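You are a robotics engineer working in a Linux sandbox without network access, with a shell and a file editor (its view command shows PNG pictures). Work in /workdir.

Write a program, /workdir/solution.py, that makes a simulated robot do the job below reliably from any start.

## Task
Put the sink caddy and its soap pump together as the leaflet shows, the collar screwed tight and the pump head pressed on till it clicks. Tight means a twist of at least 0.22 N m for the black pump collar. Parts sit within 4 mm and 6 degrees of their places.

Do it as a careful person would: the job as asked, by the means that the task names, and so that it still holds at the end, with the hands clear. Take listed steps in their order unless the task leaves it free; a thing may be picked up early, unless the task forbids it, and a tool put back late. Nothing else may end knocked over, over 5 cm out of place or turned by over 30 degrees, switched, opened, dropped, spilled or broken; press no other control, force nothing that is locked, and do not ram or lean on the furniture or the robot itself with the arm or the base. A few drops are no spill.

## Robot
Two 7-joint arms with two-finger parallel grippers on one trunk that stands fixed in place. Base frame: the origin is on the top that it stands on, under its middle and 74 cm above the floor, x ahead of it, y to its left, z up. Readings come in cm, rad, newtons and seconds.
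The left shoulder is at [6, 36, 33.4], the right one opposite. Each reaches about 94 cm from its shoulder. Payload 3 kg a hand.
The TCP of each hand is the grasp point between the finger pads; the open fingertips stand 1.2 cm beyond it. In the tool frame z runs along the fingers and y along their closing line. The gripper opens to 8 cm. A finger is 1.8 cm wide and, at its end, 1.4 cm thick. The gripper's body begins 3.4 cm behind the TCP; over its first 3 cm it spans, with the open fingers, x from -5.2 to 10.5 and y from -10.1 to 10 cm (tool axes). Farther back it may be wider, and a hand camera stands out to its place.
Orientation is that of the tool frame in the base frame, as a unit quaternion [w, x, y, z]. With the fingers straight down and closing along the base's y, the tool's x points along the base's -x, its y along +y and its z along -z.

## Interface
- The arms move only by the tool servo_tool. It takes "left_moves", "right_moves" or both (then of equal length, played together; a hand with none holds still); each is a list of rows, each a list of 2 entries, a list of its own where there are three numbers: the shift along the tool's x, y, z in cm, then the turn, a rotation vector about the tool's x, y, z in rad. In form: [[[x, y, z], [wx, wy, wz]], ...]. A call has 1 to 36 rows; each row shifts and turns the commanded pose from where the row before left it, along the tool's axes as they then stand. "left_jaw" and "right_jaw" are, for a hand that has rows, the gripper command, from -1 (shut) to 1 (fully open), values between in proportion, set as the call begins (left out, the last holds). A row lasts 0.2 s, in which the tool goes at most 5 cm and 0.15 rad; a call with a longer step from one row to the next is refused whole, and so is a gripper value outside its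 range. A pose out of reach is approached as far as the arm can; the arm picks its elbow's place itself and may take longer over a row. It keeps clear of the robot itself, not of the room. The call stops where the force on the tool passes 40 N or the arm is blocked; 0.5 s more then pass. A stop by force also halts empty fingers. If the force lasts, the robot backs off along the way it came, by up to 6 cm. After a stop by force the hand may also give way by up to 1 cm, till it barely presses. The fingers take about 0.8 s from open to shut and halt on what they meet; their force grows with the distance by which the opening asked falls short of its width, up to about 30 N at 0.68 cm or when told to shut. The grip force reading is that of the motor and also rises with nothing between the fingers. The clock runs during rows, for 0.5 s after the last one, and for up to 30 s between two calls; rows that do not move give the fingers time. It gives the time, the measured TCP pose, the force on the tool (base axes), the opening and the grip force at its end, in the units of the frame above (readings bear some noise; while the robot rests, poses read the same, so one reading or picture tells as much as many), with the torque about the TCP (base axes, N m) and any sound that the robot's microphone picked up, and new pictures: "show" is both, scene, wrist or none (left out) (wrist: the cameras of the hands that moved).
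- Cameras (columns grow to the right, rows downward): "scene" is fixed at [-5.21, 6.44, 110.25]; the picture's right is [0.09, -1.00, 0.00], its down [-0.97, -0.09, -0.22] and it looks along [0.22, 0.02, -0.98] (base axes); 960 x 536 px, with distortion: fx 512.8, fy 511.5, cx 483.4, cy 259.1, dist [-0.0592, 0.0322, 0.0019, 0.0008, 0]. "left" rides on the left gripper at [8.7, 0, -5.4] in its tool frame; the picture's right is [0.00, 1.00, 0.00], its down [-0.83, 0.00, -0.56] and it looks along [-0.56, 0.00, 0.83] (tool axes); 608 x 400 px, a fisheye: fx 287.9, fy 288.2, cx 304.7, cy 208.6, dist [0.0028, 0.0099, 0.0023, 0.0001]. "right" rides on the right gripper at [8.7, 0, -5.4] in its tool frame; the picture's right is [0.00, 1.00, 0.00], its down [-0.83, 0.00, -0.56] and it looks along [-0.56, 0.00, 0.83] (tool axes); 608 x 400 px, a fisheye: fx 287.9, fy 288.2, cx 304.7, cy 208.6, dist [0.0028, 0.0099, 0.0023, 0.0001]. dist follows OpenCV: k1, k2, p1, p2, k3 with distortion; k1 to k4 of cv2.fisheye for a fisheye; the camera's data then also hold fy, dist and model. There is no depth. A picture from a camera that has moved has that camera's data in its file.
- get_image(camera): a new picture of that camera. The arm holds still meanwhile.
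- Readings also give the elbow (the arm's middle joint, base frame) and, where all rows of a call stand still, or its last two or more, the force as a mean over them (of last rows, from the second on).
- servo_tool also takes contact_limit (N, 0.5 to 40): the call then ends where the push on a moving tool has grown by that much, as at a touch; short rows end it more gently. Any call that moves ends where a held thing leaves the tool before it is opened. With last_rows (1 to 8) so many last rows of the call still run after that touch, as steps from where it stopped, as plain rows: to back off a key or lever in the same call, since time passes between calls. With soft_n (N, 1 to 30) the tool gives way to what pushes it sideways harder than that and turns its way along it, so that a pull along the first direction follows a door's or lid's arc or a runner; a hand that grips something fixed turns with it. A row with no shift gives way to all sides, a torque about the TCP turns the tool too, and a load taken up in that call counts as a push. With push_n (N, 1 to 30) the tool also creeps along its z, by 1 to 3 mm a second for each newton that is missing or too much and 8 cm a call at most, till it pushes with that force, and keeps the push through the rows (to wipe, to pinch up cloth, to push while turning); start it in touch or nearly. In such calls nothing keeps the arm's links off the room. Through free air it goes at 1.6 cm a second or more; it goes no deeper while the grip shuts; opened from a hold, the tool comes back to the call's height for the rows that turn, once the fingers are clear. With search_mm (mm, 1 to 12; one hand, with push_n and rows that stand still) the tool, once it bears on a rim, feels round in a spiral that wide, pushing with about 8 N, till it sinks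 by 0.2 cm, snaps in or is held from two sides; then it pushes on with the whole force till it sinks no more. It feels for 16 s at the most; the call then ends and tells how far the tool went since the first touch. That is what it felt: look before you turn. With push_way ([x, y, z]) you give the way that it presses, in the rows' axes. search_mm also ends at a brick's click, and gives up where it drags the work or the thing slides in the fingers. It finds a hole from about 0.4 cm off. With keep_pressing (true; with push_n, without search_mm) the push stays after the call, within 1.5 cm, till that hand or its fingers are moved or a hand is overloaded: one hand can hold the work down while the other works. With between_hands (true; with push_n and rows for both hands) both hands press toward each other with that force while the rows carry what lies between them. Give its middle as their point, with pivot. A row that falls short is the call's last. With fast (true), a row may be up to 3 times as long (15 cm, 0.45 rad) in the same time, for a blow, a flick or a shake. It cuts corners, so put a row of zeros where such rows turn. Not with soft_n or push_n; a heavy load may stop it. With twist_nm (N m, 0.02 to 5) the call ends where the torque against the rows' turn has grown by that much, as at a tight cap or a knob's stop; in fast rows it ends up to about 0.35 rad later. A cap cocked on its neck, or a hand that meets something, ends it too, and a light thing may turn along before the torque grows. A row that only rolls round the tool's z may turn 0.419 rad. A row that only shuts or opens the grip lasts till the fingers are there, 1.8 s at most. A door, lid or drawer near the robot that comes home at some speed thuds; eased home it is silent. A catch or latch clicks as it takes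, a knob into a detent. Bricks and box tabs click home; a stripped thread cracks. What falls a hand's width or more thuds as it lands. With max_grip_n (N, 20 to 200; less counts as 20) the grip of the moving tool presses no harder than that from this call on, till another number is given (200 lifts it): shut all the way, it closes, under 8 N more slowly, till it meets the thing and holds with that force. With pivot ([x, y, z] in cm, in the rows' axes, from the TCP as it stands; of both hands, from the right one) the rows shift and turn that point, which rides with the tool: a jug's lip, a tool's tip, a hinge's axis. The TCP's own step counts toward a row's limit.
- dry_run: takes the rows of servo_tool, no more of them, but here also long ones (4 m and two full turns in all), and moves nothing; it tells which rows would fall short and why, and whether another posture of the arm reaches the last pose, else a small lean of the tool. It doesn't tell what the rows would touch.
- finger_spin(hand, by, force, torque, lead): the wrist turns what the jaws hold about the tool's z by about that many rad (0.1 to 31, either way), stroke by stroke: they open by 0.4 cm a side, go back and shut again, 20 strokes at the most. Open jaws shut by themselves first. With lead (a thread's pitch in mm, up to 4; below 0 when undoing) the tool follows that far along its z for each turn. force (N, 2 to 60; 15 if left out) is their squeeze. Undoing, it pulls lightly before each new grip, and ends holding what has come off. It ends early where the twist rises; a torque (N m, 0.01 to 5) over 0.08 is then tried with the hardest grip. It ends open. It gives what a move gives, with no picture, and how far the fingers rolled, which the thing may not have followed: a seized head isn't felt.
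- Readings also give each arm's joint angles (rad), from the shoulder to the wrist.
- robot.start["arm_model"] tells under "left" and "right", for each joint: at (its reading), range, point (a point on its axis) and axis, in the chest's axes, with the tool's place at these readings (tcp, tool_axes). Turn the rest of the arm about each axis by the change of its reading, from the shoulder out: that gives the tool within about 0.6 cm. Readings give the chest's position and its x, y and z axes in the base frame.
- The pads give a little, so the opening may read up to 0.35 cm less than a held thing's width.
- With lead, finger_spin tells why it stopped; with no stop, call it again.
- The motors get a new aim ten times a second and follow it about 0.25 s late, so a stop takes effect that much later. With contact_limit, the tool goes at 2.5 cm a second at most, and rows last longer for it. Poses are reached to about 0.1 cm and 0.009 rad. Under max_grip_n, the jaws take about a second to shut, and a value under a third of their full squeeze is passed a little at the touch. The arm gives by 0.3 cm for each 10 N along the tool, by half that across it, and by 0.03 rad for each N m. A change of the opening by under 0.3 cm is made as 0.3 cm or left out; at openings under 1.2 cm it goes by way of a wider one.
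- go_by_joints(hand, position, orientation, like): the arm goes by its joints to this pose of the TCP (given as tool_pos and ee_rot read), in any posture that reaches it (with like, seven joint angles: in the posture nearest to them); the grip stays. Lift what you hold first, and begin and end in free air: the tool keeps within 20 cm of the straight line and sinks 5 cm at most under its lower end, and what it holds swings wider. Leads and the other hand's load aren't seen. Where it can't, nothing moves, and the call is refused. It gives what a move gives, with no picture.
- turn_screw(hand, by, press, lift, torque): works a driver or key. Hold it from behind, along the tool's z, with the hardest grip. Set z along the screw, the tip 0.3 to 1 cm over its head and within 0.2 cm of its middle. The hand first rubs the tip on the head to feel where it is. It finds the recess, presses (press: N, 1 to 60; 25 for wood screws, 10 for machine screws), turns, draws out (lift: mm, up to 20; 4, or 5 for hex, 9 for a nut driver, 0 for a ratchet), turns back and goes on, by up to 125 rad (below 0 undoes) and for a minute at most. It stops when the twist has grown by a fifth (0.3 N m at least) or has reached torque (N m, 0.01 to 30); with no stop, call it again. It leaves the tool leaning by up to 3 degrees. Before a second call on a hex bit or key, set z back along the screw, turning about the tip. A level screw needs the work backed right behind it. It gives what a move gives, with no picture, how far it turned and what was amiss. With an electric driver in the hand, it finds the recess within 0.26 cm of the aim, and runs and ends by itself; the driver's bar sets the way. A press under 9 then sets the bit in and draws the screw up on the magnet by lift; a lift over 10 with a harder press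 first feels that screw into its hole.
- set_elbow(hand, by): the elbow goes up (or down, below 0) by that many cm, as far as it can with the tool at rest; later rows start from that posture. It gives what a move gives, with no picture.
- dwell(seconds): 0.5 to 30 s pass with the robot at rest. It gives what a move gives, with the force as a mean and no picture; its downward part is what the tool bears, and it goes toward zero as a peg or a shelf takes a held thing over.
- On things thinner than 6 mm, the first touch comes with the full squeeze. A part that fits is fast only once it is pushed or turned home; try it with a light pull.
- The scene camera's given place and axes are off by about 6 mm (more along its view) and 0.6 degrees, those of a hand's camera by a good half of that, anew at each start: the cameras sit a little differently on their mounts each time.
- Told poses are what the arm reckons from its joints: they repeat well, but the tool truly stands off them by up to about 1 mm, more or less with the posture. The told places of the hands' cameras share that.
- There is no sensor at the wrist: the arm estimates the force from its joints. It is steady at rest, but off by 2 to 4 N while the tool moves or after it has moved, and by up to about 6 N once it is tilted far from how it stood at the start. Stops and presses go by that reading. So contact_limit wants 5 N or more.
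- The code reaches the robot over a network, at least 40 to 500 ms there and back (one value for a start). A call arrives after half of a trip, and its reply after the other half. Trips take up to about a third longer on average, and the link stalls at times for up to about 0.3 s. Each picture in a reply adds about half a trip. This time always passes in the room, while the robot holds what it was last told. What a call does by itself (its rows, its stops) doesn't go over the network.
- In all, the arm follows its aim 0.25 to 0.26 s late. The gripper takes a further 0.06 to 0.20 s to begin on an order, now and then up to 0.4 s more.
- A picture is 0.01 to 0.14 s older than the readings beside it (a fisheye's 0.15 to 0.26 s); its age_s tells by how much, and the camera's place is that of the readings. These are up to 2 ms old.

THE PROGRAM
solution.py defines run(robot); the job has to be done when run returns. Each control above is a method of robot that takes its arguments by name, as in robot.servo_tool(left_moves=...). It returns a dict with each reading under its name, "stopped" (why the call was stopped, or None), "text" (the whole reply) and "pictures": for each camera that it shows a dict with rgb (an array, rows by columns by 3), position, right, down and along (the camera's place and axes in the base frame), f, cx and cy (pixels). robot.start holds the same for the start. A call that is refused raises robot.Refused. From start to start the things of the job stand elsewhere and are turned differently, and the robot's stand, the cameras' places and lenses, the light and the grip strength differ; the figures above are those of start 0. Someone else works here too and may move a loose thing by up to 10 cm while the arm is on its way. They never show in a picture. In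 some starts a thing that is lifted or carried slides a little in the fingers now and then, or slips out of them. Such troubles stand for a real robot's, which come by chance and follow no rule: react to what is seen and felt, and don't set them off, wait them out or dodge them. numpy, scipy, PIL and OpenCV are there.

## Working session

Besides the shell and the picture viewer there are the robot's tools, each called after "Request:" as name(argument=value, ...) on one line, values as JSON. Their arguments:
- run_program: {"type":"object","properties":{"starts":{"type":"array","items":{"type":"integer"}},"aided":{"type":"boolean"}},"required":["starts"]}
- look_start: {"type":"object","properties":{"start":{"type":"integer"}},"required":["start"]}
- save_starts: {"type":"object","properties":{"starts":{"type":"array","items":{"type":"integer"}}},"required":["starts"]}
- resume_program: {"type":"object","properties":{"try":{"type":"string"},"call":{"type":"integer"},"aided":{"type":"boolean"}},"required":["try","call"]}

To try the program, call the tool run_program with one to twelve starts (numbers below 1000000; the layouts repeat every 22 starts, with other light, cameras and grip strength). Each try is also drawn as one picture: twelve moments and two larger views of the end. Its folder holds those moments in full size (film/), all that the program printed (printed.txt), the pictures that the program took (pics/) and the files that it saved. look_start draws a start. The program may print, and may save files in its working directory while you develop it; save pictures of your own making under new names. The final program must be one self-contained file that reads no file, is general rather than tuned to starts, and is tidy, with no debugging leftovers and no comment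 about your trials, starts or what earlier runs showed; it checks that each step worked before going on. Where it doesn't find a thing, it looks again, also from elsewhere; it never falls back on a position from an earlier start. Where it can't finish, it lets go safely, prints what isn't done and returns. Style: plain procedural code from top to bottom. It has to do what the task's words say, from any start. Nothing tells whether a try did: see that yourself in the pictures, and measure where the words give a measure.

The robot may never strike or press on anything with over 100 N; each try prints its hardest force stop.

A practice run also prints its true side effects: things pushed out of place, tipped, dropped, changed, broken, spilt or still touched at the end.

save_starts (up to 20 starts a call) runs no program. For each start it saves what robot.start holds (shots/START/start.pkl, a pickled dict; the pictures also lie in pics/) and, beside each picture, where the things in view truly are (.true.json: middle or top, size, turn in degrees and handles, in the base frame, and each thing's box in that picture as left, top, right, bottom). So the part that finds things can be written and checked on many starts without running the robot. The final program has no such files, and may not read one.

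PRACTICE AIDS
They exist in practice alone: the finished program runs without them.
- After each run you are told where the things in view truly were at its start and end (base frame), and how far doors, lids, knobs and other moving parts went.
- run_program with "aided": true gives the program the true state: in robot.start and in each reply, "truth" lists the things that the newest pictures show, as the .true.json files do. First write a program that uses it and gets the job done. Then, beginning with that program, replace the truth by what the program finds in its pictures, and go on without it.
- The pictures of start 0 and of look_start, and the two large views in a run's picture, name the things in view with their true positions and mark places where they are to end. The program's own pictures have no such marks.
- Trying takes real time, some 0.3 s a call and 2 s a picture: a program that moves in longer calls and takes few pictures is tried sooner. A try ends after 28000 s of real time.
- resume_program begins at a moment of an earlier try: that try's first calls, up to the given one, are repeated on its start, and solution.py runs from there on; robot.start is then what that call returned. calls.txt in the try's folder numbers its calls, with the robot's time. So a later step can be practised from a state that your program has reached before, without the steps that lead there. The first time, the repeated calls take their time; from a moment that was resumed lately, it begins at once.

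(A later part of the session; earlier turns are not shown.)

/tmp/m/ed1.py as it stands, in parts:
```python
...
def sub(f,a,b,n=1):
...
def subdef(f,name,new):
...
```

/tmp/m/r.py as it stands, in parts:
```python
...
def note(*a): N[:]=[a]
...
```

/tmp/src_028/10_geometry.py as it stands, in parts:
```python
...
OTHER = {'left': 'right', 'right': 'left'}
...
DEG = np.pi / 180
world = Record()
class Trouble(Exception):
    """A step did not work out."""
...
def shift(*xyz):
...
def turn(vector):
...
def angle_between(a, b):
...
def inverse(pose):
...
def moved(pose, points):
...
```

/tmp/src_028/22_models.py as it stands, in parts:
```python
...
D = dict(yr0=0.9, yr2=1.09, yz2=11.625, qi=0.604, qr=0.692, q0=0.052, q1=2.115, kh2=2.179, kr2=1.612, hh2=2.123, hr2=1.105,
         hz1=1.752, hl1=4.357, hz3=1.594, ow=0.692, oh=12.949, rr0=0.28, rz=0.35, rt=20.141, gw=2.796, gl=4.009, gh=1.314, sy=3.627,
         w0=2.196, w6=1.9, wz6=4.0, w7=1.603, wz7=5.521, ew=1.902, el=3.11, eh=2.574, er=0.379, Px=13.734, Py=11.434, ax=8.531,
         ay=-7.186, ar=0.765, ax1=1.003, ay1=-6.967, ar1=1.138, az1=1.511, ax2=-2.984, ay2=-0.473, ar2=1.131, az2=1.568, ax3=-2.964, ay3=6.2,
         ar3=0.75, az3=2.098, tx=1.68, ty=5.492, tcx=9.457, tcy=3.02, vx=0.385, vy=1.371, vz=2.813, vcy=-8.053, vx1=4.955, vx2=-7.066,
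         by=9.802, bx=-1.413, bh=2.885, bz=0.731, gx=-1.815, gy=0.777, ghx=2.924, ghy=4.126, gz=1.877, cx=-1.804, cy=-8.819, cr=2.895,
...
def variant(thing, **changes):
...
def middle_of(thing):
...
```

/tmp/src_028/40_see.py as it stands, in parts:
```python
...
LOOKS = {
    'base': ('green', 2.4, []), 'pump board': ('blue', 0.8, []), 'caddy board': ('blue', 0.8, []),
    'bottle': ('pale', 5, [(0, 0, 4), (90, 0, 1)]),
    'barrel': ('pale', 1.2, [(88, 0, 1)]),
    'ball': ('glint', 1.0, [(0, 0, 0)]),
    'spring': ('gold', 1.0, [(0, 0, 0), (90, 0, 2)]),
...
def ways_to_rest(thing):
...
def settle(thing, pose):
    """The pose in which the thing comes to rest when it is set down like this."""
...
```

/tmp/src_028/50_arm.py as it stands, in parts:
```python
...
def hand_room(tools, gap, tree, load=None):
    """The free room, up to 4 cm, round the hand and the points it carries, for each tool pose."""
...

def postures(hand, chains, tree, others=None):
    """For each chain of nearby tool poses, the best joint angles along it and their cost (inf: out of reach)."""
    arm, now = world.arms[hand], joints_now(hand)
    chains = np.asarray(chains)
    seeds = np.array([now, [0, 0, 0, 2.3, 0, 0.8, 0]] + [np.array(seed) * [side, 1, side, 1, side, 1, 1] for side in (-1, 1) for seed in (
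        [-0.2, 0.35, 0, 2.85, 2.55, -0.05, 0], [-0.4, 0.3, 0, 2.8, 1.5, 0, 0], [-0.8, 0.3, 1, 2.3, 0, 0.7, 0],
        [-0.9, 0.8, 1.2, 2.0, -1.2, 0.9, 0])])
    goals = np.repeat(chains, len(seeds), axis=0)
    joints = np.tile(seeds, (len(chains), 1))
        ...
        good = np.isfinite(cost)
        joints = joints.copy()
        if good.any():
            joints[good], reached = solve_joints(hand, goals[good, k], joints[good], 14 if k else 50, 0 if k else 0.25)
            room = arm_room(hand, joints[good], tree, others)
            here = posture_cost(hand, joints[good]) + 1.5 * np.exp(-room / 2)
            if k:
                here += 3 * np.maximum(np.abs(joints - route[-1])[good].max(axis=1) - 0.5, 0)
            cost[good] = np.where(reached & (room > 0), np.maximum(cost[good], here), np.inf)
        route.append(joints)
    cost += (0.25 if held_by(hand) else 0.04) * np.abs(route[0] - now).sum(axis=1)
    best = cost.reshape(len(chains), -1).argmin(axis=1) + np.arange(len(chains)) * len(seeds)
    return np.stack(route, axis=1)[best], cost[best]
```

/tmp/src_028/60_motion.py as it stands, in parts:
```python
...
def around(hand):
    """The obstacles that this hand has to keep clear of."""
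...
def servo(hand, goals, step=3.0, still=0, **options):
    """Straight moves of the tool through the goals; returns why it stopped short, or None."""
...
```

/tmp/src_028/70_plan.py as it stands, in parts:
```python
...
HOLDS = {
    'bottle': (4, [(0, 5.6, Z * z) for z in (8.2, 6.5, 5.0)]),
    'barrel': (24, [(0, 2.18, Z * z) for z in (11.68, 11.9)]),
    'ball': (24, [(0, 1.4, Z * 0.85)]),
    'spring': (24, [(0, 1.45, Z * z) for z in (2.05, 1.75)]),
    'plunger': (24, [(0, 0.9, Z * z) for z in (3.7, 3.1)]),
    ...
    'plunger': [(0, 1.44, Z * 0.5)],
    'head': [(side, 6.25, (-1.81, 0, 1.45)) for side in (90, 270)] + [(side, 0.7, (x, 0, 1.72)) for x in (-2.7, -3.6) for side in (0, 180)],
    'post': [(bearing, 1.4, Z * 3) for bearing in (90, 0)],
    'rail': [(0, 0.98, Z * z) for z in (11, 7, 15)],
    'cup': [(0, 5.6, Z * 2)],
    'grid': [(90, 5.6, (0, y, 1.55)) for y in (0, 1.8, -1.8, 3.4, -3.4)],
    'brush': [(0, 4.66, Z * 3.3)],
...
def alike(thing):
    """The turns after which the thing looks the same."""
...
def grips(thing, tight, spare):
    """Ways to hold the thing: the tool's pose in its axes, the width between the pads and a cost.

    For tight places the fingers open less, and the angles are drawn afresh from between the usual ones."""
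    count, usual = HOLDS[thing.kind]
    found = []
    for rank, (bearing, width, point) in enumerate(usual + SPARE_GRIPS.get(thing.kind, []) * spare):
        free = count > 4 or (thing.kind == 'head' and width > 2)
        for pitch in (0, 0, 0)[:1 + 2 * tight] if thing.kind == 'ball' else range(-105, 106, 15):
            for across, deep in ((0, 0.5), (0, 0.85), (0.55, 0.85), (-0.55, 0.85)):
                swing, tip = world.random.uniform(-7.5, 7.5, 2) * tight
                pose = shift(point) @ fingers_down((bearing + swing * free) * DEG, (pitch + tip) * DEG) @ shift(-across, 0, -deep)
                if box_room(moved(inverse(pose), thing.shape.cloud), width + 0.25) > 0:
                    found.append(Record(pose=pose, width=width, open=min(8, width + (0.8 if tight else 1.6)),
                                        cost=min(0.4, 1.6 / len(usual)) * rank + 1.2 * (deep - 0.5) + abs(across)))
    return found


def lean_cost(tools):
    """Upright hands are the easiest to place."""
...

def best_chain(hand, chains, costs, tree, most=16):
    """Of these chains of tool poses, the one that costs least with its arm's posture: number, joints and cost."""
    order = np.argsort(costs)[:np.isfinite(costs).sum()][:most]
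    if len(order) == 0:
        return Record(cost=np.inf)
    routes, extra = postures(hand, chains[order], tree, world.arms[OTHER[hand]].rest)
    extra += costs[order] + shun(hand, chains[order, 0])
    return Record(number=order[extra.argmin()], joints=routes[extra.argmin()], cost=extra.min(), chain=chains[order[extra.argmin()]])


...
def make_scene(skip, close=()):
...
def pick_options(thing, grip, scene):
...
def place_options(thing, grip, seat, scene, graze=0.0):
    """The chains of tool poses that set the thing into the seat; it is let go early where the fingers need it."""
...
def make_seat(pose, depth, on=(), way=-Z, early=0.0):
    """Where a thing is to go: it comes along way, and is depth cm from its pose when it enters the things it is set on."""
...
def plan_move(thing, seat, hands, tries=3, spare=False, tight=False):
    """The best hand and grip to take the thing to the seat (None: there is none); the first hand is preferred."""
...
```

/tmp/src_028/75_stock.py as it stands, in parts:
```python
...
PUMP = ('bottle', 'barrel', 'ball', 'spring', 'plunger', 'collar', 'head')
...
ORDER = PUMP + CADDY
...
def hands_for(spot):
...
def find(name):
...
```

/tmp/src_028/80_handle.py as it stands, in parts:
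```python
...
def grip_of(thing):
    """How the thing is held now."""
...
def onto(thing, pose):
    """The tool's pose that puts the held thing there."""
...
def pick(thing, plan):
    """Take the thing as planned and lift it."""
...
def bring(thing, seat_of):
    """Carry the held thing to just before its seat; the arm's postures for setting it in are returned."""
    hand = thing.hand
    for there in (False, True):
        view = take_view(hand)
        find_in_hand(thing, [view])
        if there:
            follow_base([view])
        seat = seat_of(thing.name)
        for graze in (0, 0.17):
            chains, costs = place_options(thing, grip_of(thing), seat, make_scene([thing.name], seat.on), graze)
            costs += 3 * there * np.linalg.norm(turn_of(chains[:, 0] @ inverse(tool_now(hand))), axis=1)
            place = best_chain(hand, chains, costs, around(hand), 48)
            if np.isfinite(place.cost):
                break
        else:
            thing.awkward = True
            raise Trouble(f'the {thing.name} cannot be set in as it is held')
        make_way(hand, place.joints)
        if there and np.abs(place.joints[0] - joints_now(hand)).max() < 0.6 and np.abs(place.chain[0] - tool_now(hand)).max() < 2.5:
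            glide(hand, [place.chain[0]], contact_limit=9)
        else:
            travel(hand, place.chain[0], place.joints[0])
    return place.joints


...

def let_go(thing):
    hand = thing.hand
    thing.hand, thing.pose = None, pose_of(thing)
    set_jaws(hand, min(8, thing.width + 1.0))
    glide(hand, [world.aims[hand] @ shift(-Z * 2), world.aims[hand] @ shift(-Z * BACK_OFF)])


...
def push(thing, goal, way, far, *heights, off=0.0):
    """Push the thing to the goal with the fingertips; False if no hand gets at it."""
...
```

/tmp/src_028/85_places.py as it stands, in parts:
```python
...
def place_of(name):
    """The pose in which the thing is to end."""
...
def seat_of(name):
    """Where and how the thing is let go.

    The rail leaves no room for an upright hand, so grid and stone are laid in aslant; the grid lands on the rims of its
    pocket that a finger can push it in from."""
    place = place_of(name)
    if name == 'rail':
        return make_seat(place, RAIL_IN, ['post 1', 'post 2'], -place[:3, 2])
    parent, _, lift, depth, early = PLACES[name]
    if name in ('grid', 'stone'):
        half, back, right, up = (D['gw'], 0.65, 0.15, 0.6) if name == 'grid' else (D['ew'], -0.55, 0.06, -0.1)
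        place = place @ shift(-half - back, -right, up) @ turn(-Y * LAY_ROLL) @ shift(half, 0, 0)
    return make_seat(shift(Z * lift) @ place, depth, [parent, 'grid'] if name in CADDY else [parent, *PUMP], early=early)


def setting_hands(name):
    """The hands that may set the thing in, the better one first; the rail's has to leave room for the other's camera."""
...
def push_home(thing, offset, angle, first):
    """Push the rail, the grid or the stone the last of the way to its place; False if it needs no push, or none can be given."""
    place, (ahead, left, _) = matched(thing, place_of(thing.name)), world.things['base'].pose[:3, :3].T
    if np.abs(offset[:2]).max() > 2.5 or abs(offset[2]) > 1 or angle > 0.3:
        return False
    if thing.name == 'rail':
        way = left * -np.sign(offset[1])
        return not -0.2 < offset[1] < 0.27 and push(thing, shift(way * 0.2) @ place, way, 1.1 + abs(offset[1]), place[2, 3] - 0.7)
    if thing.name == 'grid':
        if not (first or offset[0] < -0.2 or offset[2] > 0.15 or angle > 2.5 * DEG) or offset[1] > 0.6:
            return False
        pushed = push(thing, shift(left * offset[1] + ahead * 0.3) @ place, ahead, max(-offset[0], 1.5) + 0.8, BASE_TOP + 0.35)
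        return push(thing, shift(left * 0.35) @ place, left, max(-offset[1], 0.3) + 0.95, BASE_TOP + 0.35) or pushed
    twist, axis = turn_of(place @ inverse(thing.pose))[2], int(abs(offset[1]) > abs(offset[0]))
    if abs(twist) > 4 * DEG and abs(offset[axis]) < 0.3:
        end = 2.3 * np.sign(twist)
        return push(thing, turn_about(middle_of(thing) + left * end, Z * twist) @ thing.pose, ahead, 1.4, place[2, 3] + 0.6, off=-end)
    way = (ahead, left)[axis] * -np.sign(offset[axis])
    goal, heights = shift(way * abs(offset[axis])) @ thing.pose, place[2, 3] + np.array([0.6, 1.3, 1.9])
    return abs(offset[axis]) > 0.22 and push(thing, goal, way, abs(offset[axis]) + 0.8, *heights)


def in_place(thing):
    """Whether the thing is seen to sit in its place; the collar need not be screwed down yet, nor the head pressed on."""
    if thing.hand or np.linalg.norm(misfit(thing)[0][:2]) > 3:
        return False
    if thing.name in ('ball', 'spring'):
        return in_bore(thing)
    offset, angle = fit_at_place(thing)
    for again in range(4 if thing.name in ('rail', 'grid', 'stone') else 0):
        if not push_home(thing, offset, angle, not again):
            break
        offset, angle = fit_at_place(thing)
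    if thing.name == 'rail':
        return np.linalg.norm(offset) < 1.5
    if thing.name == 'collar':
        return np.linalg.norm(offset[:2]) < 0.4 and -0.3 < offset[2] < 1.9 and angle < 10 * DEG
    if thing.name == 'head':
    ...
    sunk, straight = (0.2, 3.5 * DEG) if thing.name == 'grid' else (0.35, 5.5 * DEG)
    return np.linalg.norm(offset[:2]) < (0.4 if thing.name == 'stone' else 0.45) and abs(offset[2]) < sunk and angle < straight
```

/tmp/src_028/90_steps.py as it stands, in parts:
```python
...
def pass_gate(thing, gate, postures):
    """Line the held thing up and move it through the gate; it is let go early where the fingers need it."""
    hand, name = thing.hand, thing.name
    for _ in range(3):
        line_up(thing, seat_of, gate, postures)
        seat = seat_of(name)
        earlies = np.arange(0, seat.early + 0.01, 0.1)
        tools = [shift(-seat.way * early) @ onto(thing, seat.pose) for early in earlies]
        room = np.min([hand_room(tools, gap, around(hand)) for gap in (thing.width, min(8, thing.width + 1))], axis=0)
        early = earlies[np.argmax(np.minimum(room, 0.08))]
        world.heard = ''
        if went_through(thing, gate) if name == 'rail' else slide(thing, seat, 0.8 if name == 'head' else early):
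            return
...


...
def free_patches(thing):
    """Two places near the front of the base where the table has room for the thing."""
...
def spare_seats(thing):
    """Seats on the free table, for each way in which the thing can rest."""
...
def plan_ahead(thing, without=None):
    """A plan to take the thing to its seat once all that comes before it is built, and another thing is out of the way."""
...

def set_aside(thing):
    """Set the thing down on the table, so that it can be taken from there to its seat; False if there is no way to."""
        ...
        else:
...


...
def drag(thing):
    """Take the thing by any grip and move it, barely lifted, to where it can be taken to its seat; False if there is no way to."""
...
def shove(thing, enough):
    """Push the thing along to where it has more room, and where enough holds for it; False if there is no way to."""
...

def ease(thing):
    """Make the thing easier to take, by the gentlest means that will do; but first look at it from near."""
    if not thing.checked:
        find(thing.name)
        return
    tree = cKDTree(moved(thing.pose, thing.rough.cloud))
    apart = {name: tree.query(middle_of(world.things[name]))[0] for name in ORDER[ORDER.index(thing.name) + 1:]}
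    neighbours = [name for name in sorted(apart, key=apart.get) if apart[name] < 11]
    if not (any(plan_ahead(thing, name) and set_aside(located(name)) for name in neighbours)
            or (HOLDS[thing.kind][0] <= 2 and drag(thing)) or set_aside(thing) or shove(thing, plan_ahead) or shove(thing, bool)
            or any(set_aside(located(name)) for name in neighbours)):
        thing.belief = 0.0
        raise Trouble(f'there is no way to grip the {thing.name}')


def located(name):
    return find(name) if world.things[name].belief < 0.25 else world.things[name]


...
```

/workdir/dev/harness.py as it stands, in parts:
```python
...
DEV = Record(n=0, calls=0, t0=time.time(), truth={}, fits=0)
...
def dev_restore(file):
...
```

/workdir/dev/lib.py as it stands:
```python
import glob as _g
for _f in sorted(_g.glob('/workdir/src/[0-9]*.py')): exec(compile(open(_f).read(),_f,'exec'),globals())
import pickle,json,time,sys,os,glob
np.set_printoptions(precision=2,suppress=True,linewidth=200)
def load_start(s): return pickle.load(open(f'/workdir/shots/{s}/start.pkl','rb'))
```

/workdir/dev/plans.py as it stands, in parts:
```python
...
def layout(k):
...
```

```bash
cd /workdir; cat > /tmp/m/aw2.py <<'E'
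exec(open('/workdir/dev/lib.py').read())
exec(open('/workdir/dev/harness.py').read())
import re
d='/workdir/runs/028_start1023'
for call,name in ((148,'spring'),(330,'head')):
        ck=[c for c in sorted(glob.glob(d+'/ck*')) if int(c[-8:-4])<=call][-1]
        dev_restore(ck)
        nxt=[w for w in sorted(glob.glob(d+'/w*.pkl')) if int(w[-8:-4])>=call][0]
        w=pickle.load(open(nxt,'rb'))
        print(nxt,w.keys())
        for n,s in w['things'].items(): vars(world.things[n]).update(s)
        t=world.things[name]
        seat=seat_of(name);scene=make_scene([name],seat.on)
        for label,pose in (('taken',t.taken),('fit',t.pose)):
            g=Record(pose=inverse(pose),width=t.width)
            chains,costs=place_options(t,g,seat,scene)
            b=best_chain(t.hand,chains,costs,around(t.hand),48)
            print(name,label,'free',np.isfinite(costs).sum(),'cost %.1f'%b.cost,g.pose[:3,3],g.pose[:3,2])
            ch=chains[np.isfinite(costs)]
            _ar=arm_room
            def arm_room(*a): return _ar(*a)*0+5
            r,c=postures(t.hand,ch,around(t.hand),world.arms[OTHER[t.hand]].rest)
            arm_room=_ar
            for k in np.flatnonzero(np.isfinite(c)):
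                print('   ',k,c[k].round(1),arm_room(t.hand,r[k],around(t.hand),world.arms[OTHER[t.hand]].rest),r[k][1])
E
OPENBLAS_NUM_THREADS=1 python /tmp/m/aw2.py
```

```text
/workdir/runs/028_start1023/w0148.pkl dict_keys(['view', 'things', 'mounts', 'truth'])
spring taken free 24 cost 4.0 [-0.12  0.    2.58] [ 0.26  0.   -0.97]
    6 4.7 [-2.03 -4.17  0.46 -2.63] [ 1.52 -1.06 -1.22  3.02 -1.2   1.36 -3.31]
    7 4.4 [-1.18 -3.27  1.39 -1.72] [-1.6   1.07  1.89  2.98 -1.16  1.39 -3.08]
    8 4.1 [-0.3  -2.36  2.35 -0.78] [-1.62  1.01  1.89  2.96 -1.08  1.33 -2.89]
    9 3.5 [ 1.08 -0.94  3.7   0.65] [ 1.39 -0.81 -1.13  2.97 -0.89  1.13 -2.79]
    10 3.5 [ 1.35 -0.66  3.96  0.92] [ 1.36 -0.81 -1.14  2.97 -0.84  1.1  -2.6 ]
    11 3.6 [ 1.25 -0.75  3.84  0.81] [ 1.32 -0.82 -1.17  2.98 -0.82  1.08 -2.4 ]
    12 3.5 [2.15 0.33 4.6  1.72] [-0.38 -0.67  0.95  3.    0.76  1.01 -3.31]
    13 3.4 [ 0.7  -1.3   3.23  0.24] [-0.48 -0.77  1.05  3.    0.92  1.11 -3.19]
    14 3.8 [-0.42 -2.49  2.08 -0.92] [-0.52 -0.83  1.08  3.02  1.03  1.15 -3.02]
    15 5.6 [-2.9  -5.01 -1.91 -3.58] [ 2.44  1.24 -1.85  3.02  1.31  1.53 -2.94]
spring fit free 24 cost 4.0 [-0.12  0.    2.58] [ 0.26  0.   -0.97]
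    6 4.7 [-2.03 -4.17  0.46 -2.63] [ 1.52 -1.06 -1.22  3.02 -1.2   1.36 -3.31]
    7 4.4 [-1.18 -3.27  1.39 -1.72] [-1.6   1.07  1.89  2.98 -1.16  1.39 -3.08]
    8 4.1 [-0.3  -2.36  2.35 -0.78] [-1.62  1.01  1.89  2.96 -1.08  1.33 -2.89]
    9 3.5 [ 1.08 -0.94  3.7   0.65] [ 1.39 -0.81 -1.13  2.97 -0.89  1.13 -2.79]
    10 3.5 [ 1.35 -0.66  3.96  0.92] [ 1.36 -0.81 -1.14  2.97 -0.84  1.1  -2.6 ]
    11 3.6 [ 1.25 -0.75  3.84  0.81] [ 1.32 -0.82 -1.17  2.98 -0.82  1.08 -2.4 ]
    12 3.5 [2.15 0.33 4.6  1.72] [-0.38 -0.67  0.95  3.    0.76  1.01 -3.31]
    13 3.4 [ 0.7  -1.3   3.23  0.24] [-0.48 -0.77  1.05  3.    0.92  1.11 -3.19]
    14 3.8 [-0.42 -2.49  2.08 -0.92] [-0.52 -0.83  1.08  3.02  1.03  1.15 -3.02]
    15 5.6 [-2.9  -5.01 -1.91 -3.58] [ 2.44  1.24 -1.85  3.02  1.31  1.53 -2.94]
/workdir/runs/028_start1023/w0330.pkl dict_keys(['view', 'things', 'mounts', 'truth'])
head taken free 1 cost 4.5 [0.2  0.   1.75] [-0.26  0.   -0.97]
    0 3.1 [2.28 0.01 3.2  1.64] [ 1.24 -0.91 -1.1   2.98 -0.74  1.13  0.95]
head fit free 1 cost 4.5 [0.2  0.   1.75] [-0.26  0.   -0.97]
    0 3.1 [2.28 0.01 3.2  1.64] [ 1.24 -0.91 -1.1   2.98 -0.74  1.13  0.95]
```

```bash
cd /workdir; python - <<'E'
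exec(open('/tmp/m/ed1.py').read())
# arm graze
sub('50_arm.py','def postures(hand, chains, tree, others=None):','def postures(hand, chains, tree, others=None, graze=0.0):')
sub('50_arm.py','reached & (room > 0)','reached & (room > -3 * graze * bool(k))')
sub('70_plan.py','def best_chain(hand, chains, costs, tree, most=16):','def best_chain(hand, chains, costs, tree, most=16, graze=0.0):')
sub('70_plan.py','tree, world.arms[OTHER[hand]].rest)','tree, world.arms[OTHER[hand]].rest, graze)')
sub('80_handle.py','around(hand), 48)','around(hand), 48, graze)')
# stone
sub('85_places.py',"(D['ew'], -0.55, 0.06, -0.1)","(D['ew'], -0.48, 0.06, -0.1)")
sub('85_places.py','''    goal, heights = shift(way * abs(offset[axis])) @ thing.pose, place[2, 3] + np.array([0.6, 1.3, 1.9])
    return abs(offset[axis]) > 0.22 and push(thing, goal, way, abs(offset[axis]) + 0.8, *heights)''',
'''    goal, heights = shift(way * (abs(offset[axis]) - 0.08 * (axis == 0))) @ thing.pose, place[2, 3] + np.array([0.6, 1.3, 1.9])
    return np.linalg.norm(offset[:2]) > 0.27 and push(thing, goal, way, abs(offset[axis]) + 0.8, *heights)''')
sub('85_places.py',"(0.4 if thing.name == 'stone' else 0.45)","(0.36 if thing.name == 'stone' else 0.45)")
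# roll over
sub('70_plan.py',"        for pitch in (0, 0, 0)[:1 + 2 * tight] if thing.kind == 'ball' else range(-105, 106, 15):",
"        for pitch in (0, 0, 0)[:1 + 2 * tight] if thing.kind == 'ball' else range(-180, 180, 15) if spare else range(-105, 106, 15):")
sub('70_plan.py',"""    'head': [(side, 6.25, (-1.81, 0, 1.45)) for side in (90, 270)] + [(side, 0.7, (x, 0, 1.72)) for x in (-2.7, -3.6) for side in (0, 180)],""",
"""    'collar': [(0, 3.75, Z * 0.6)],
    'head': [*[(side + swing, 6.25, (-1.81, 0, 1.45)) for swing in (0, 12, -12) for side in (90, 270)],
             *[(side, width, (x, 0, z)) for width, x, z in ((0.7, -2.7, 1.72), (0.7, -3.6, 1.72), (2.6, 0, 0.7)) for side in (0, 180)]],""")
sub('70_plan.py',"'cup': [(0, 5.6, Z * 2)],","'cup': [(0, 5.6, Z * z) for z in (2, 0.7)],")
subdef('90_steps.py','set_aside','''
def move_to(thing, seats):
    """Set the thing down in the first of these seats that it can be taken to; False if there is none."""
    for seat in seats:
        if thing.hand:
            chains, costs = place_options(thing, grip_of(thing), seat, make_scene([thing.name]))
            plan = np.isfinite(best_chain(thing.hand, chains, costs, around(thing.hand)).cost)
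        else:
            plan = plan_move(thing, seat, hands_for(middle_of(thing)), 2, spare=True)
        if plan:
            note('aside', thing.name, seat.pose[:3, 3], seat.pose[:3, 2])  # DEV
            if not thing.hand:
                pick(thing, plan)
            bring(thing, lambda _: seat)
            servo(thing.hand, [onto(thing, seat.pose)], 0.3, contact_limit=7)
            thing.belief = 0.0
            let_go(thing)
            return True
    return False


def set_aside(thing):
    """Set the thing down on the table, so that it can be taken from there to its seat; False if there is no way to."""
    return move_to(thing, islice((seat for seat in spare_seats(thing) if plan_ahead(variant(thing, hand=None, pose=seat.pose))), 6))


def resting_lean(thing, pose):
    """By what angle the thing is off upright, once it has fallen over from this pose."""
    for _ in range(5):
        pose = settle(thing, pose)
    return angle_between((pose @ alike(thing))[:, :3, 2], Z).min()


def roll_over(thing):
    """Let a thing that has fallen go aslant, so that it topples to rest nearer upright; False if there is no way to."""
    level = min(thing.pose[:3, :3].T, key=lambda axis: abs(axis[2]))
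    lean, tipped, seats = resting_lean(thing, thing.pose), [], []
    for angle, bearing in product((90, 80, 70, 62, 112), (0, 90, 180, 270)):
        pose = turn(Z * (bearing * DEG - np.arctan2(level[1], level[0]))) @ thing.pose
        after = max(resting_lean(thing, turn(Y * (angle - less) * DEG) @ pose) for less in (0, 8))
        if after < lean - 60 * DEG:
            tipped.append((round(after), turn(Y * angle * DEG) @ pose))
    for spot, yaw, (_, pose) in product(free_patches(thing), (0, 180, 90), sorted(tipped, key=lambda entry: entry[0])):
        pose = turn(Z * yaw * DEG) @ pose
        foot = np.append(moved(pose, thing.shape.weight)[:2], moved(pose, thing.shape.cloud)[:, 2].min() - 0.1)
        seats.append(make_seat(shift(spot - foot) @ pose, 0, early=1.0))
    return move_to(thing, seats[:30])
''')
sub('90_steps.py','''or set_aside(thing) or shove(thing, plan_ahead) or shove(thing, bool)
            or any(''','''or set_aside(thing) or shove(thing, plan_ahead)
            or roll_over(thing) or shove(thing, bool) or any(''')
E
sed -n '/^def build_shape/,$p' src/22_models.py | head -70; grep -n "cup\|head\|collar" src/22_models.py | cut -c1-250; cat dev/plans.py | head -40
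```

```text
41:    if name == 'collar':
43:    if name == 'head':
52:    if name == 'cup':
# plan every step for the true layouts of shots/N (or 015 data):  plans.py N...
exec(open('/workdir/dev/sv.py').read())
NAMES={'square soap bottle':'bottle','white pump barrel':'barrel','steel valve ball':'ball','pump spring':'spring','pump plunger':'plunger','square rail post':'post','steel cloth rail':'rail','slatted drip grid':'grid','scouring stone':'stone','orange brush cup':'cup','wooden palm brush':'brush','black pump collar':'collar','steel pump head':'head','caddy leaflet':'leaflet','blue pump board':'pump board','blue caddy board':'caddy board','green caddy base':'base'}
def layout(k):
    truth={}
    for s in (k,k+22):
        for f in glob.glob(f'/workdir/shots/{s}/pics/*.true.json'):
            j=json.load(open(f));L=[v for v in j.values() if isinstance(v,list)][0] if isinstance(j,dict) else j;post=0
            for t in L:
                n=NAMES.get(t['name'])
                if n=='post': post+=1;n='post %d'%post
                if n: truth.setdefault(n,t)
    for f in glob.glob('/workdir/runs/015_start*/truth.pkl'):
        if int(f.split('start')[1][:2])%22==k: truth.update(pickle.load(open(f,'rb')))
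    for d in sorted(glob.glob('/workdir/runs/0*_start*')):
        ck=sorted(glob.glob(d+'/ck_*.pkl'))
        if ck and int(d.split('/')[-1][:3])>=17 and int(d.split('start')[1].split('_')[0])%22==k and int(ck[0][-8:-4])<70: truth.update(pickle.load(open(ck[0],'rb'))['truth'])
    wake(Record(start=load_start(k)));T=world.things=tthings(truth);world.floor=world.lowest=0;world.reply=dict(world.reply)
    if not all(n in T for n in LEVELS): return None
    world.origin=T['base'].pose[:3,3]*[1,1,0]
    for h in HANDS: world.reply[h+'_joint angles']=world.arms[h].rest
    for n,t in T.items():
        if n not in FURNITURE+('barrel','post 1','post 2','rail'): t.pose=settle(t,t.pose)
    for n in PUMP+CADDY:
        if n not in T: T[n]=make_thing(n,shift(100,0,0));T[n].missing=True
    return T
if __name__=='__main__':
    only=[a for a in sys.argv[1:] if not a.isdigit()]
    for k in map(int,filter(str.isdigit,sys.argv[1:])):
        T=layout(k);out=[]
        if T is None: print(k,'no plates');continue
        for n in PUMP+CADDY:
            if not hasattr(T[n],'missing') and (not only or n in only):
                t0=time.time();p=plan_move(T[n],seat_of(n),setting_hands(n));dt=time.time()-t0
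                if p is None or p.cost>6 or dt>8 or only: out.append('%s@%s %s %.0fs'%(n,np.round(middle_of(T[n])[:2]),p and (p.hand,round(float(p.cost),1),round(p.grip.open-p.grip.width,1)),dt))
            elif not only: out.append('?'+n)
            T[n].pose=place_of(n)
        print(k,'; '.join(out),flush=True)
```

```bash
cd /workdir; python - <<'E'
exec(open('/tmp/m/ed1.py').read())
sub('90_steps.py','''    """Line the held thing up and move it through the gate; it is let go early where the fingers need it."""
    hand, name = thing.hand, thing.name
''','''    """Line the held thing up and move it through the gate."""
    name = thing.name
''')
sub('90_steps.py','''        earlies = np.arange(0, seat.early + 0.01, 0.1)
        tools = [shift(-seat.way * early) @ onto(thing, seat.pose) for early in earlies]
        room = np.min([hand_room(tools, gap, around(hand)) for gap in (thing.width, min(8, thing.width + 1))], axis=0)
        early = earlies[np.argmax(np.minimum(room, 0.08))]
''','')
sub('90_steps.py',"0.8 if name == 'head' else early):","0.8 if name == 'head' else earliness(thing, seat)):")
sub('80_handle.py','def let_go(thing):','''def earliness(thing, seat):
    """How far before its seat the held thing has to be let go, for the hand to keep clear."""
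    earlies = np.arange(0, seat.early + 0.01, 0.1)
    tools = [shift(-seat.way * early) @ onto(thing, seat.pose) for early in earlies]
    room = np.min([hand_room(tools, gap, around(thing.hand)) for gap in (thing.width, min(8, thing.width + 1))], axis=0)
    return earlies[np.argmax(np.minimum(room, 0.08))]


def let_go(thing):''')
sub('90_steps.py',"servo(thing.hand, [onto(thing, seat.pose)], 0.3, contact_limit=7)\n            thing.belief","servo(thing.hand, [shift(Z * earliness(thing, seat)) @ onto(thing, seat.pose)], 0.3, contact_limit=7)\n            thing.belief")
sub('90_steps.py',"0, early=1.0))","0, early=0.6))")
E
cat > /tmp/m/r2.py <<'E'
# wrong rests: chain of ease steps till a direct plan exists
__name__='x'
exec(open('/workdir/dev/plans.py').read())
class Done(Exception): pass
def pick(thing,plan): raise Done('%s %.1f w%.1f'%(plan.hand,plan.cost,plan.grip.width))
def push(thing,goal,*a,**k):
    N[:]=[('shove',goal)];raise Done('shove')
N=[]
def note(*a): N[:]=[a]
_mt=move_to
def move_to(thing,seats):
    def gen():
        for s in seats:
            S[:]=[s];yield s
    return _mt(thing,gen())
S=[]
rng=np.random.default_rng(int(sys.argv[1]))
for n in sys.argv[2:]:
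    n,ks=n.split(':')
    T=layout(2)
    for m in ORDER[:ORDER.index(n)]: T[m].pose=place_of(m);world.built.append(m)
    for m in ORDER[ORDER.index(n)+1:]: T[m].pose=shift(100,0,0)@T[m].pose
    t=T[n];t.belief=1;t.checked=True
    for k in map(int,ks):
        lying,count=ways_to_rest(t)[k]
        spot=world.origin+[rng.uniform(-8,4),(1 if n in PUMP else -1)*rng.uniform(24,36),0]
        t.pose=shift(spot)@turn(Z*rng.uniform(0,6.28))@lying@shift(-t.shape.weight)
        for step in range(5):
            for _ in range(5): t.pose=settle(t,t.pose)
            t0=time.time()
            p=plan_move(t,seat_of(n),setting_hands(n))
            print(n,LOOKS[t.kind][2][k][:2],middle_of(t).round(0),'lean %.0f'%(resting_lean(t,t.pose)/DEG),t.pose[2,:3].round(2),p and 'DIRECT',end=' ')
            if p: print();break
            try: ease(t)
            except Done as e:
                print(e,N[0][0],'%.0fs'%(time.time()-t0),end=' ')
                if N[0][0]=='aside': t.pose=S[0].pose;print('seat lean %.0f'%(angle_between(t.pose[:3,2],Z)/DEG),flush=True)
                else: t.pose=N[0][-1];print(flush=True)
            except Trouble as e: print(e);break
E
export OPENBLAS_NUM_THREADS=1; (timeout 560 python /tmp/m/r2.py 1 head:12345 > /tmp/m/o1.txt 2>&1 &) ; timeout 560 python /tmp/m/r2.py 1 cup:12 collar:12 grid:1 stone:1 brush:1; cat /tmp/m/o1.txt
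```

```text
cup (180, 0) [ 32. -25.   3.] lean 180 [-0.  0. -1.] None right 6.2 w5.6 aside 87s seat lean 90
cup (180, 0) [16. -1.  3.] lean 90 [-1.  0.  0.] DIRECT 
cup (90, 0) [ 37. -17.   4.] lean 90 [-1.  0.  0.] DIRECT 
collar (180, 0) [36. 40.  2.] lean 180 [-0.  0. -1.] None left 7.1 w3.8 aside 37s seat lean 90
collar (180, 0) [18. 11.  2.] lean 90 [-1.  0.  0.] DIRECT 
collar (90, 0) [26. 44.  3.] lean 90 [-1.  0.  0.] DIRECT 
grid (180, 0) [ 30. -23.   1.] lean 180 [-0.  0. -1.] None shove shove 168s 
grid (180, 0) [ 21. -15.   1.] lean 173 [ 0.04 -0.11 -0.99] None shove shove 170s 
head (180, 0) [33. 47.  2.] lean 180 [-0.  0. -1.] None left 7.6 w6.2 aside 297s seat lean 118
```

```bash
cd /workdir; python - <<'E'
exec(open('/tmp/m/ed1.py').read())
subdef('90_steps.py','ease','''
def ease(thing):
    """Make the thing easier to take, by the gentlest means that will do; but first look at it from near."""
    if not thing.checked:
        find(thing.name)
        return
    tree = cKDTree(moved(thing.pose, thing.rough.cloud))
    apart = {name: tree.query(middle_of(world.things[name]))[0] for name in ORDER[ORDER.index(thing.name) + 1:]}
    neighbours = [name for name in sorted(apart, key=apart.get) if apart[name] < 11]
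    if resting_lean(thing, thing.pose) > (60 if thing.kind == 'head' else 135) * DEG:
        eased = roll_over(thing)
    else:
        eased = (any(plan_ahead(thing, name) and set_aside(located(name)) for name in neighbours)
                 or (HOLDS[thing.kind][0] <= 2 and drag(thing)) or set_aside(thing) or shove(thing, plan_ahead))
    if not (eased or shove(thing, bool) or any(set_aside(located(name)) for name in neighbours)):
        thing.belief = 0.0
        raise Trouble(f'there is no way to grip the {thing.name}')
''')
E
cat > /tmp/m/r3.py <<'E'
__name__='x'
exec(open('/workdir/dev/plans.py').read())
n,k=sys.argv[1],int(sys.argv[2])
T=layout(2)
for m in ORDER[:ORDER.index(n)]: T[m].pose=place_of(m);world.built.append(m)
for m in ORDER[ORDER.index(n)+1:]: T[m].pose=shift(100,0,0)@T[m].pose
t=T[n];lying,count=ways_to_rest(t)[k]
t.pose=shift(world.origin+[-6,-28*(-1 if n in PUMP else 1),0])@turn(Z*0.4)@lying@shift(-t.shape.weight)
for _ in range(5): t.pose=settle(t,t.pose)
def move_to(thing,seats):
    here=make_scene([n]);G=grips(t,False,True)
    G=[g for g in G if lean_cost(t.pose@alike(t)@g.pose).min()<2.5 and np.isfinite(pick_options(t,g,here)[1].min())]
    print(len(seats),'seats; pickable',len(G))
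    for g in G: print('  w',g.width,g.pose[:3,3],g.pose[:3,2])
    for s in seats[:8]:
        ok=[g for g in G if np.isfinite(place_options(t,g,s,here)[1].min())]
        print(s.pose[2,:3],len(ok))
roll_over(t)
E
export OPENBLAS_NUM_THREADS=1; time python /tmp/m/r3.py grid 1 | tail -40; sed -n 41,62p src/22_models.py
```

```text
30 seats; pickable 0
[ 0.   -0.93  0.37] 0
[ 0.93 -0.    0.37] 0
[0.   0.93 0.37] 0
[-0.93  0.    0.37] 0
[-0. -1. -0.] 0
[ 1. -0. -0.] 0
[ 0.  1. -0.] 0
[-1.  0.  0.] 0
    if name == 'collar':
        return joined(lathe([(1.5, 2), (1.5, 0), (d.kr, 0), (d.kr, d.kh2), (d.kr2, d.kh), (d.ki, d.kh), (d.ki, 2)], 'black', step))
    if name == 'head':
        return joined(lathe([(0, 0), (d.hr, 0), (d.hr, d.hh2), (d.hr2, d.hh), (0, d.hh)], 'steel', step),
                      pipe([[-d.hr, 0, d.hz], [-d.hl, 0, d.hz1], [-d.hl1, 0, d.hz3], [-d.hl2, 0, d.hz2]], d.hsr, 'steel', step))
    if name == 'post':
        return joined(block(d.ow, d.ow, 0, d.oh, 'wood', step),
                      lathe([(0.69, 0.71), (d.orr, 0.71), (d.orr, -0.71), (0.69, -0.71)], 'wood', step, shift(0, 0, d.oz) @ turn(X * np.pi / 2)))
    if name == 'rail':
        return joined(lathe([(0, 0), (d.rr0, 0), (d.rr, d.rz), (d.rr, d.rl)], 'steel', step),
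                      lathe([(0, d.rl), (d.rk, d.rl), (d.rk, d.rt - 0.15), (d.rk - 0.15, d.rt), (0, d.rt)], 'black', step))
    if name == 'cup':
        return joined(lathe([(0, 0), (d.ur, 0), (d.ur, d.uh), (d.ui, d.uh), (d.ui, d.uf), (0, d.uf)], 'orange', step))
    if name == 'grid':
        return joined(block(d.gw, d.gl, 0, d.sp, 'wood', step),
                      *[block(d.gw, d.sw, d.sp, d.gh, 'wood', step, shift(0, y, 0)) for y in np.linspace(-d.sy, d.sy, 5)])
    if name == 'brush':
        return joined(lathe([(0, 0), (d.w0, 0), (d.w1, d.wz1), (d.w2, d.wz1), (d.w2, d.wz2), (d.w6, d.wz6), (d.w3, d.wz3), (d.w7, d.wz7), (d.w4, d.wz4), (d.w5, d.wz5), (0, d.wz5)], 'wood', step))
    if name == 'stone':
        return joined(pebble(d.ew, d.el, d.eh, d.er, 'stone', step))
    if name in ('pump board', 'caddy board'):
        plate = block(d.Px, d.Py, 0, BOARD_TOP, 'blue', step)
real	0m4.458s
user	0m4.288s
sys	0m0.136s
```

```bash
cd /workdir; export OPENBLAS_NUM_THREADS=1; time timeout 400 python /tmp/m/r2.py 1 head:12345
```

```text
head (180, 0) [33. 47.  2.] lean 180 [-0.  0. -1.] None left 7.6 w6.2 aside 165s seat lean 118
head (180, 0) [19.  9.  1.] lean 90 [ 0.21 -0.98  0.  ] None left 9.6 w6.2 aside 177s seat lean 28
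real	6m40.019s
user	6m39.777s
sys	0m0.145s
```

```bash
cd /workdir; python - <<'E'
exec(open('/tmp/m/ed1.py').read())
sub('70_plan.py',"'grid': [(90, 5.6, (0, y, 1.55)) for y in (0, 1.8, -1.8, 3.4, -3.4)],","'grid': [(90, 5.6, (0, y, z)) for z in (1.55, 0.0) for y in (0, 1.8, -1.8, 3.4, -3.4)],")
E
export OPENBLAS_NUM_THREADS=1; python /tmp/m/r3.py grid 1 | tail -9; cat dev/harness.py | sed -n '/^def dev_mark/,$p'; ls runs/027_start146/ck*; dev/lg.sh 027_start146 . 200 | awk -F'[[ ]' '$2>=228 && $2<=260' | grep -v "  try\|watch" | head -40
```

```text
  w 5.6 [ 0.   -3.09 -0.96] [0.   0.26 0.97]
[ 0.   -0.93  0.37] 0
[ 0.93 -0.    0.37] 0
[0.   0.93 0.37] 0
[-0.93  0.    0.37] 0
[-0. -1. -0.] 0
[ 1. -0. -0.] 0
[ 0.  1. -0.] 0
[-1.  0.  0.] 0
def dev_mark(tag):
    DEV.step=tag
    w={k:v for k,v in vars(world).items() if k not in('robot','things','reply')}
    pickle.dump(dict(w=w,things=things_state(),reply={k:v for k,v in world.reply.items() if k!='pictures'},calls=DEV.calls,truth=DEV.truth,tag=tag),open('ck_%04d.pkl'%DEV.calls,'wb'))
    note('=== MARK',tag)
def dev_restore(file):
    c=pickle.load(open(file,'rb'));vars(world).update(c['w']);world.reply=c['reply'];DEV.calls=c['calls'];DEV.truth=c['truth']
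    world.things={};vars(world).setdefault('trails',{h:[] for h in HANDS})
    for n,d in c['things'].items():
        world.things[n]=make_thing(n,d['pose']);vars(world.things[n]).update(d)
    return c['tag']
def dev_resume(robot):
    """True if this is a resumed try (state comes from /workdir/resume.txt)."""
    if 'arm_model' in robot.start and robot.start.get('t',0)==0: return None
    tag=dev_restore(open('/workdir/resume.txt').read().strip());world.robot=robot
    note('resumed',tag,robot.start.get('t'),world.reply['t'])
    return tag
def truth_world():
    T=truth_things(DEV.truth)
    if 'pump board' not in T: T['pump board']=make_thing('pump board',T['barrel'].pose@shift(-8.5,7.2,-0.8))
    if 'caddy board' not in T: T['caddy board']=make_thing('caddy board',T['post 1'].pose@turn(-Z*np.pi/2)@shift(-9.5,-6.2,-1.0))
    if 'base' not in T:
        m=(T['pump board'].pose[:3,3]+T['caddy board'].pose[:3,3])/2-[2.8,0,0]
        T['base']=make_thing('base',shift(29 if m[0]<31.5 else 34,round((m[1]-0.8)/5)*5+0.8,0))
    world.things=T;b=T['base'].pose[:3,3];world.origin=b*[1,1,0]
def one_thread():
    import ctypes
    cv2.setNumThreads(1)
        lib=ctypes.CDLL(l)
        for n in ('openblas_set_num_threads','scipy_openblas_set_num_threads64_','scipy_openblas_set_num_threads','openblas_set_num_threads64_'):
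            if hasattr(lib,n): getattr(lib,n)(1)
try: one_thread()
except Exception: pass
runs/027_start146/ck_0038.pkl
runs/027_start146/ck_0061.pkl
runs/027_start146/ck_0085.pkl
runs/027_start146/ck_0112.pkl
runs/027_start146/ck_0136.pkl
runs/027_start146/ck_0162.pkl
runs/027_start146/ck_0206.pkl
[231 t555] try head [42. 18.98 2.5] 0.51 [43.41 19.29 1.96] 3
[231 t555] search head 0.51 [43.41 19.29 1.96] 179.99 TRUE head=[43.4,19.7,2.0] y-81.0 t180
[237 t576] search head 0.46 [43.41 19.46 1.97] 179.97 TRUE head=[43.4,19.7,2.0] y-81.0 t180
[237 t576] plan head None
[243 t630] pushed head left 0 [0.5 -0.87 0.] 8.5 [-0.15 -0.09 -0.98] None [0.9 0.2 0.2] [-0.02 -0.02 0.03]
[252 t651] try head [44.91 12.53 1.7] 0.55 [46.59 13.45 0.94] 3
[252 t651] search head 0.55 [46.59 13.45 0.94] 90.54 TRUE head=[46.6,13.4,0.9] y-144.0 t91
[257 t668] search head 0.54 [46.64 13.44 0.94] 91.11 TRUE head=[46.6,13.4,0.9] y-144.0 t91
[257 t668] plan head None
```

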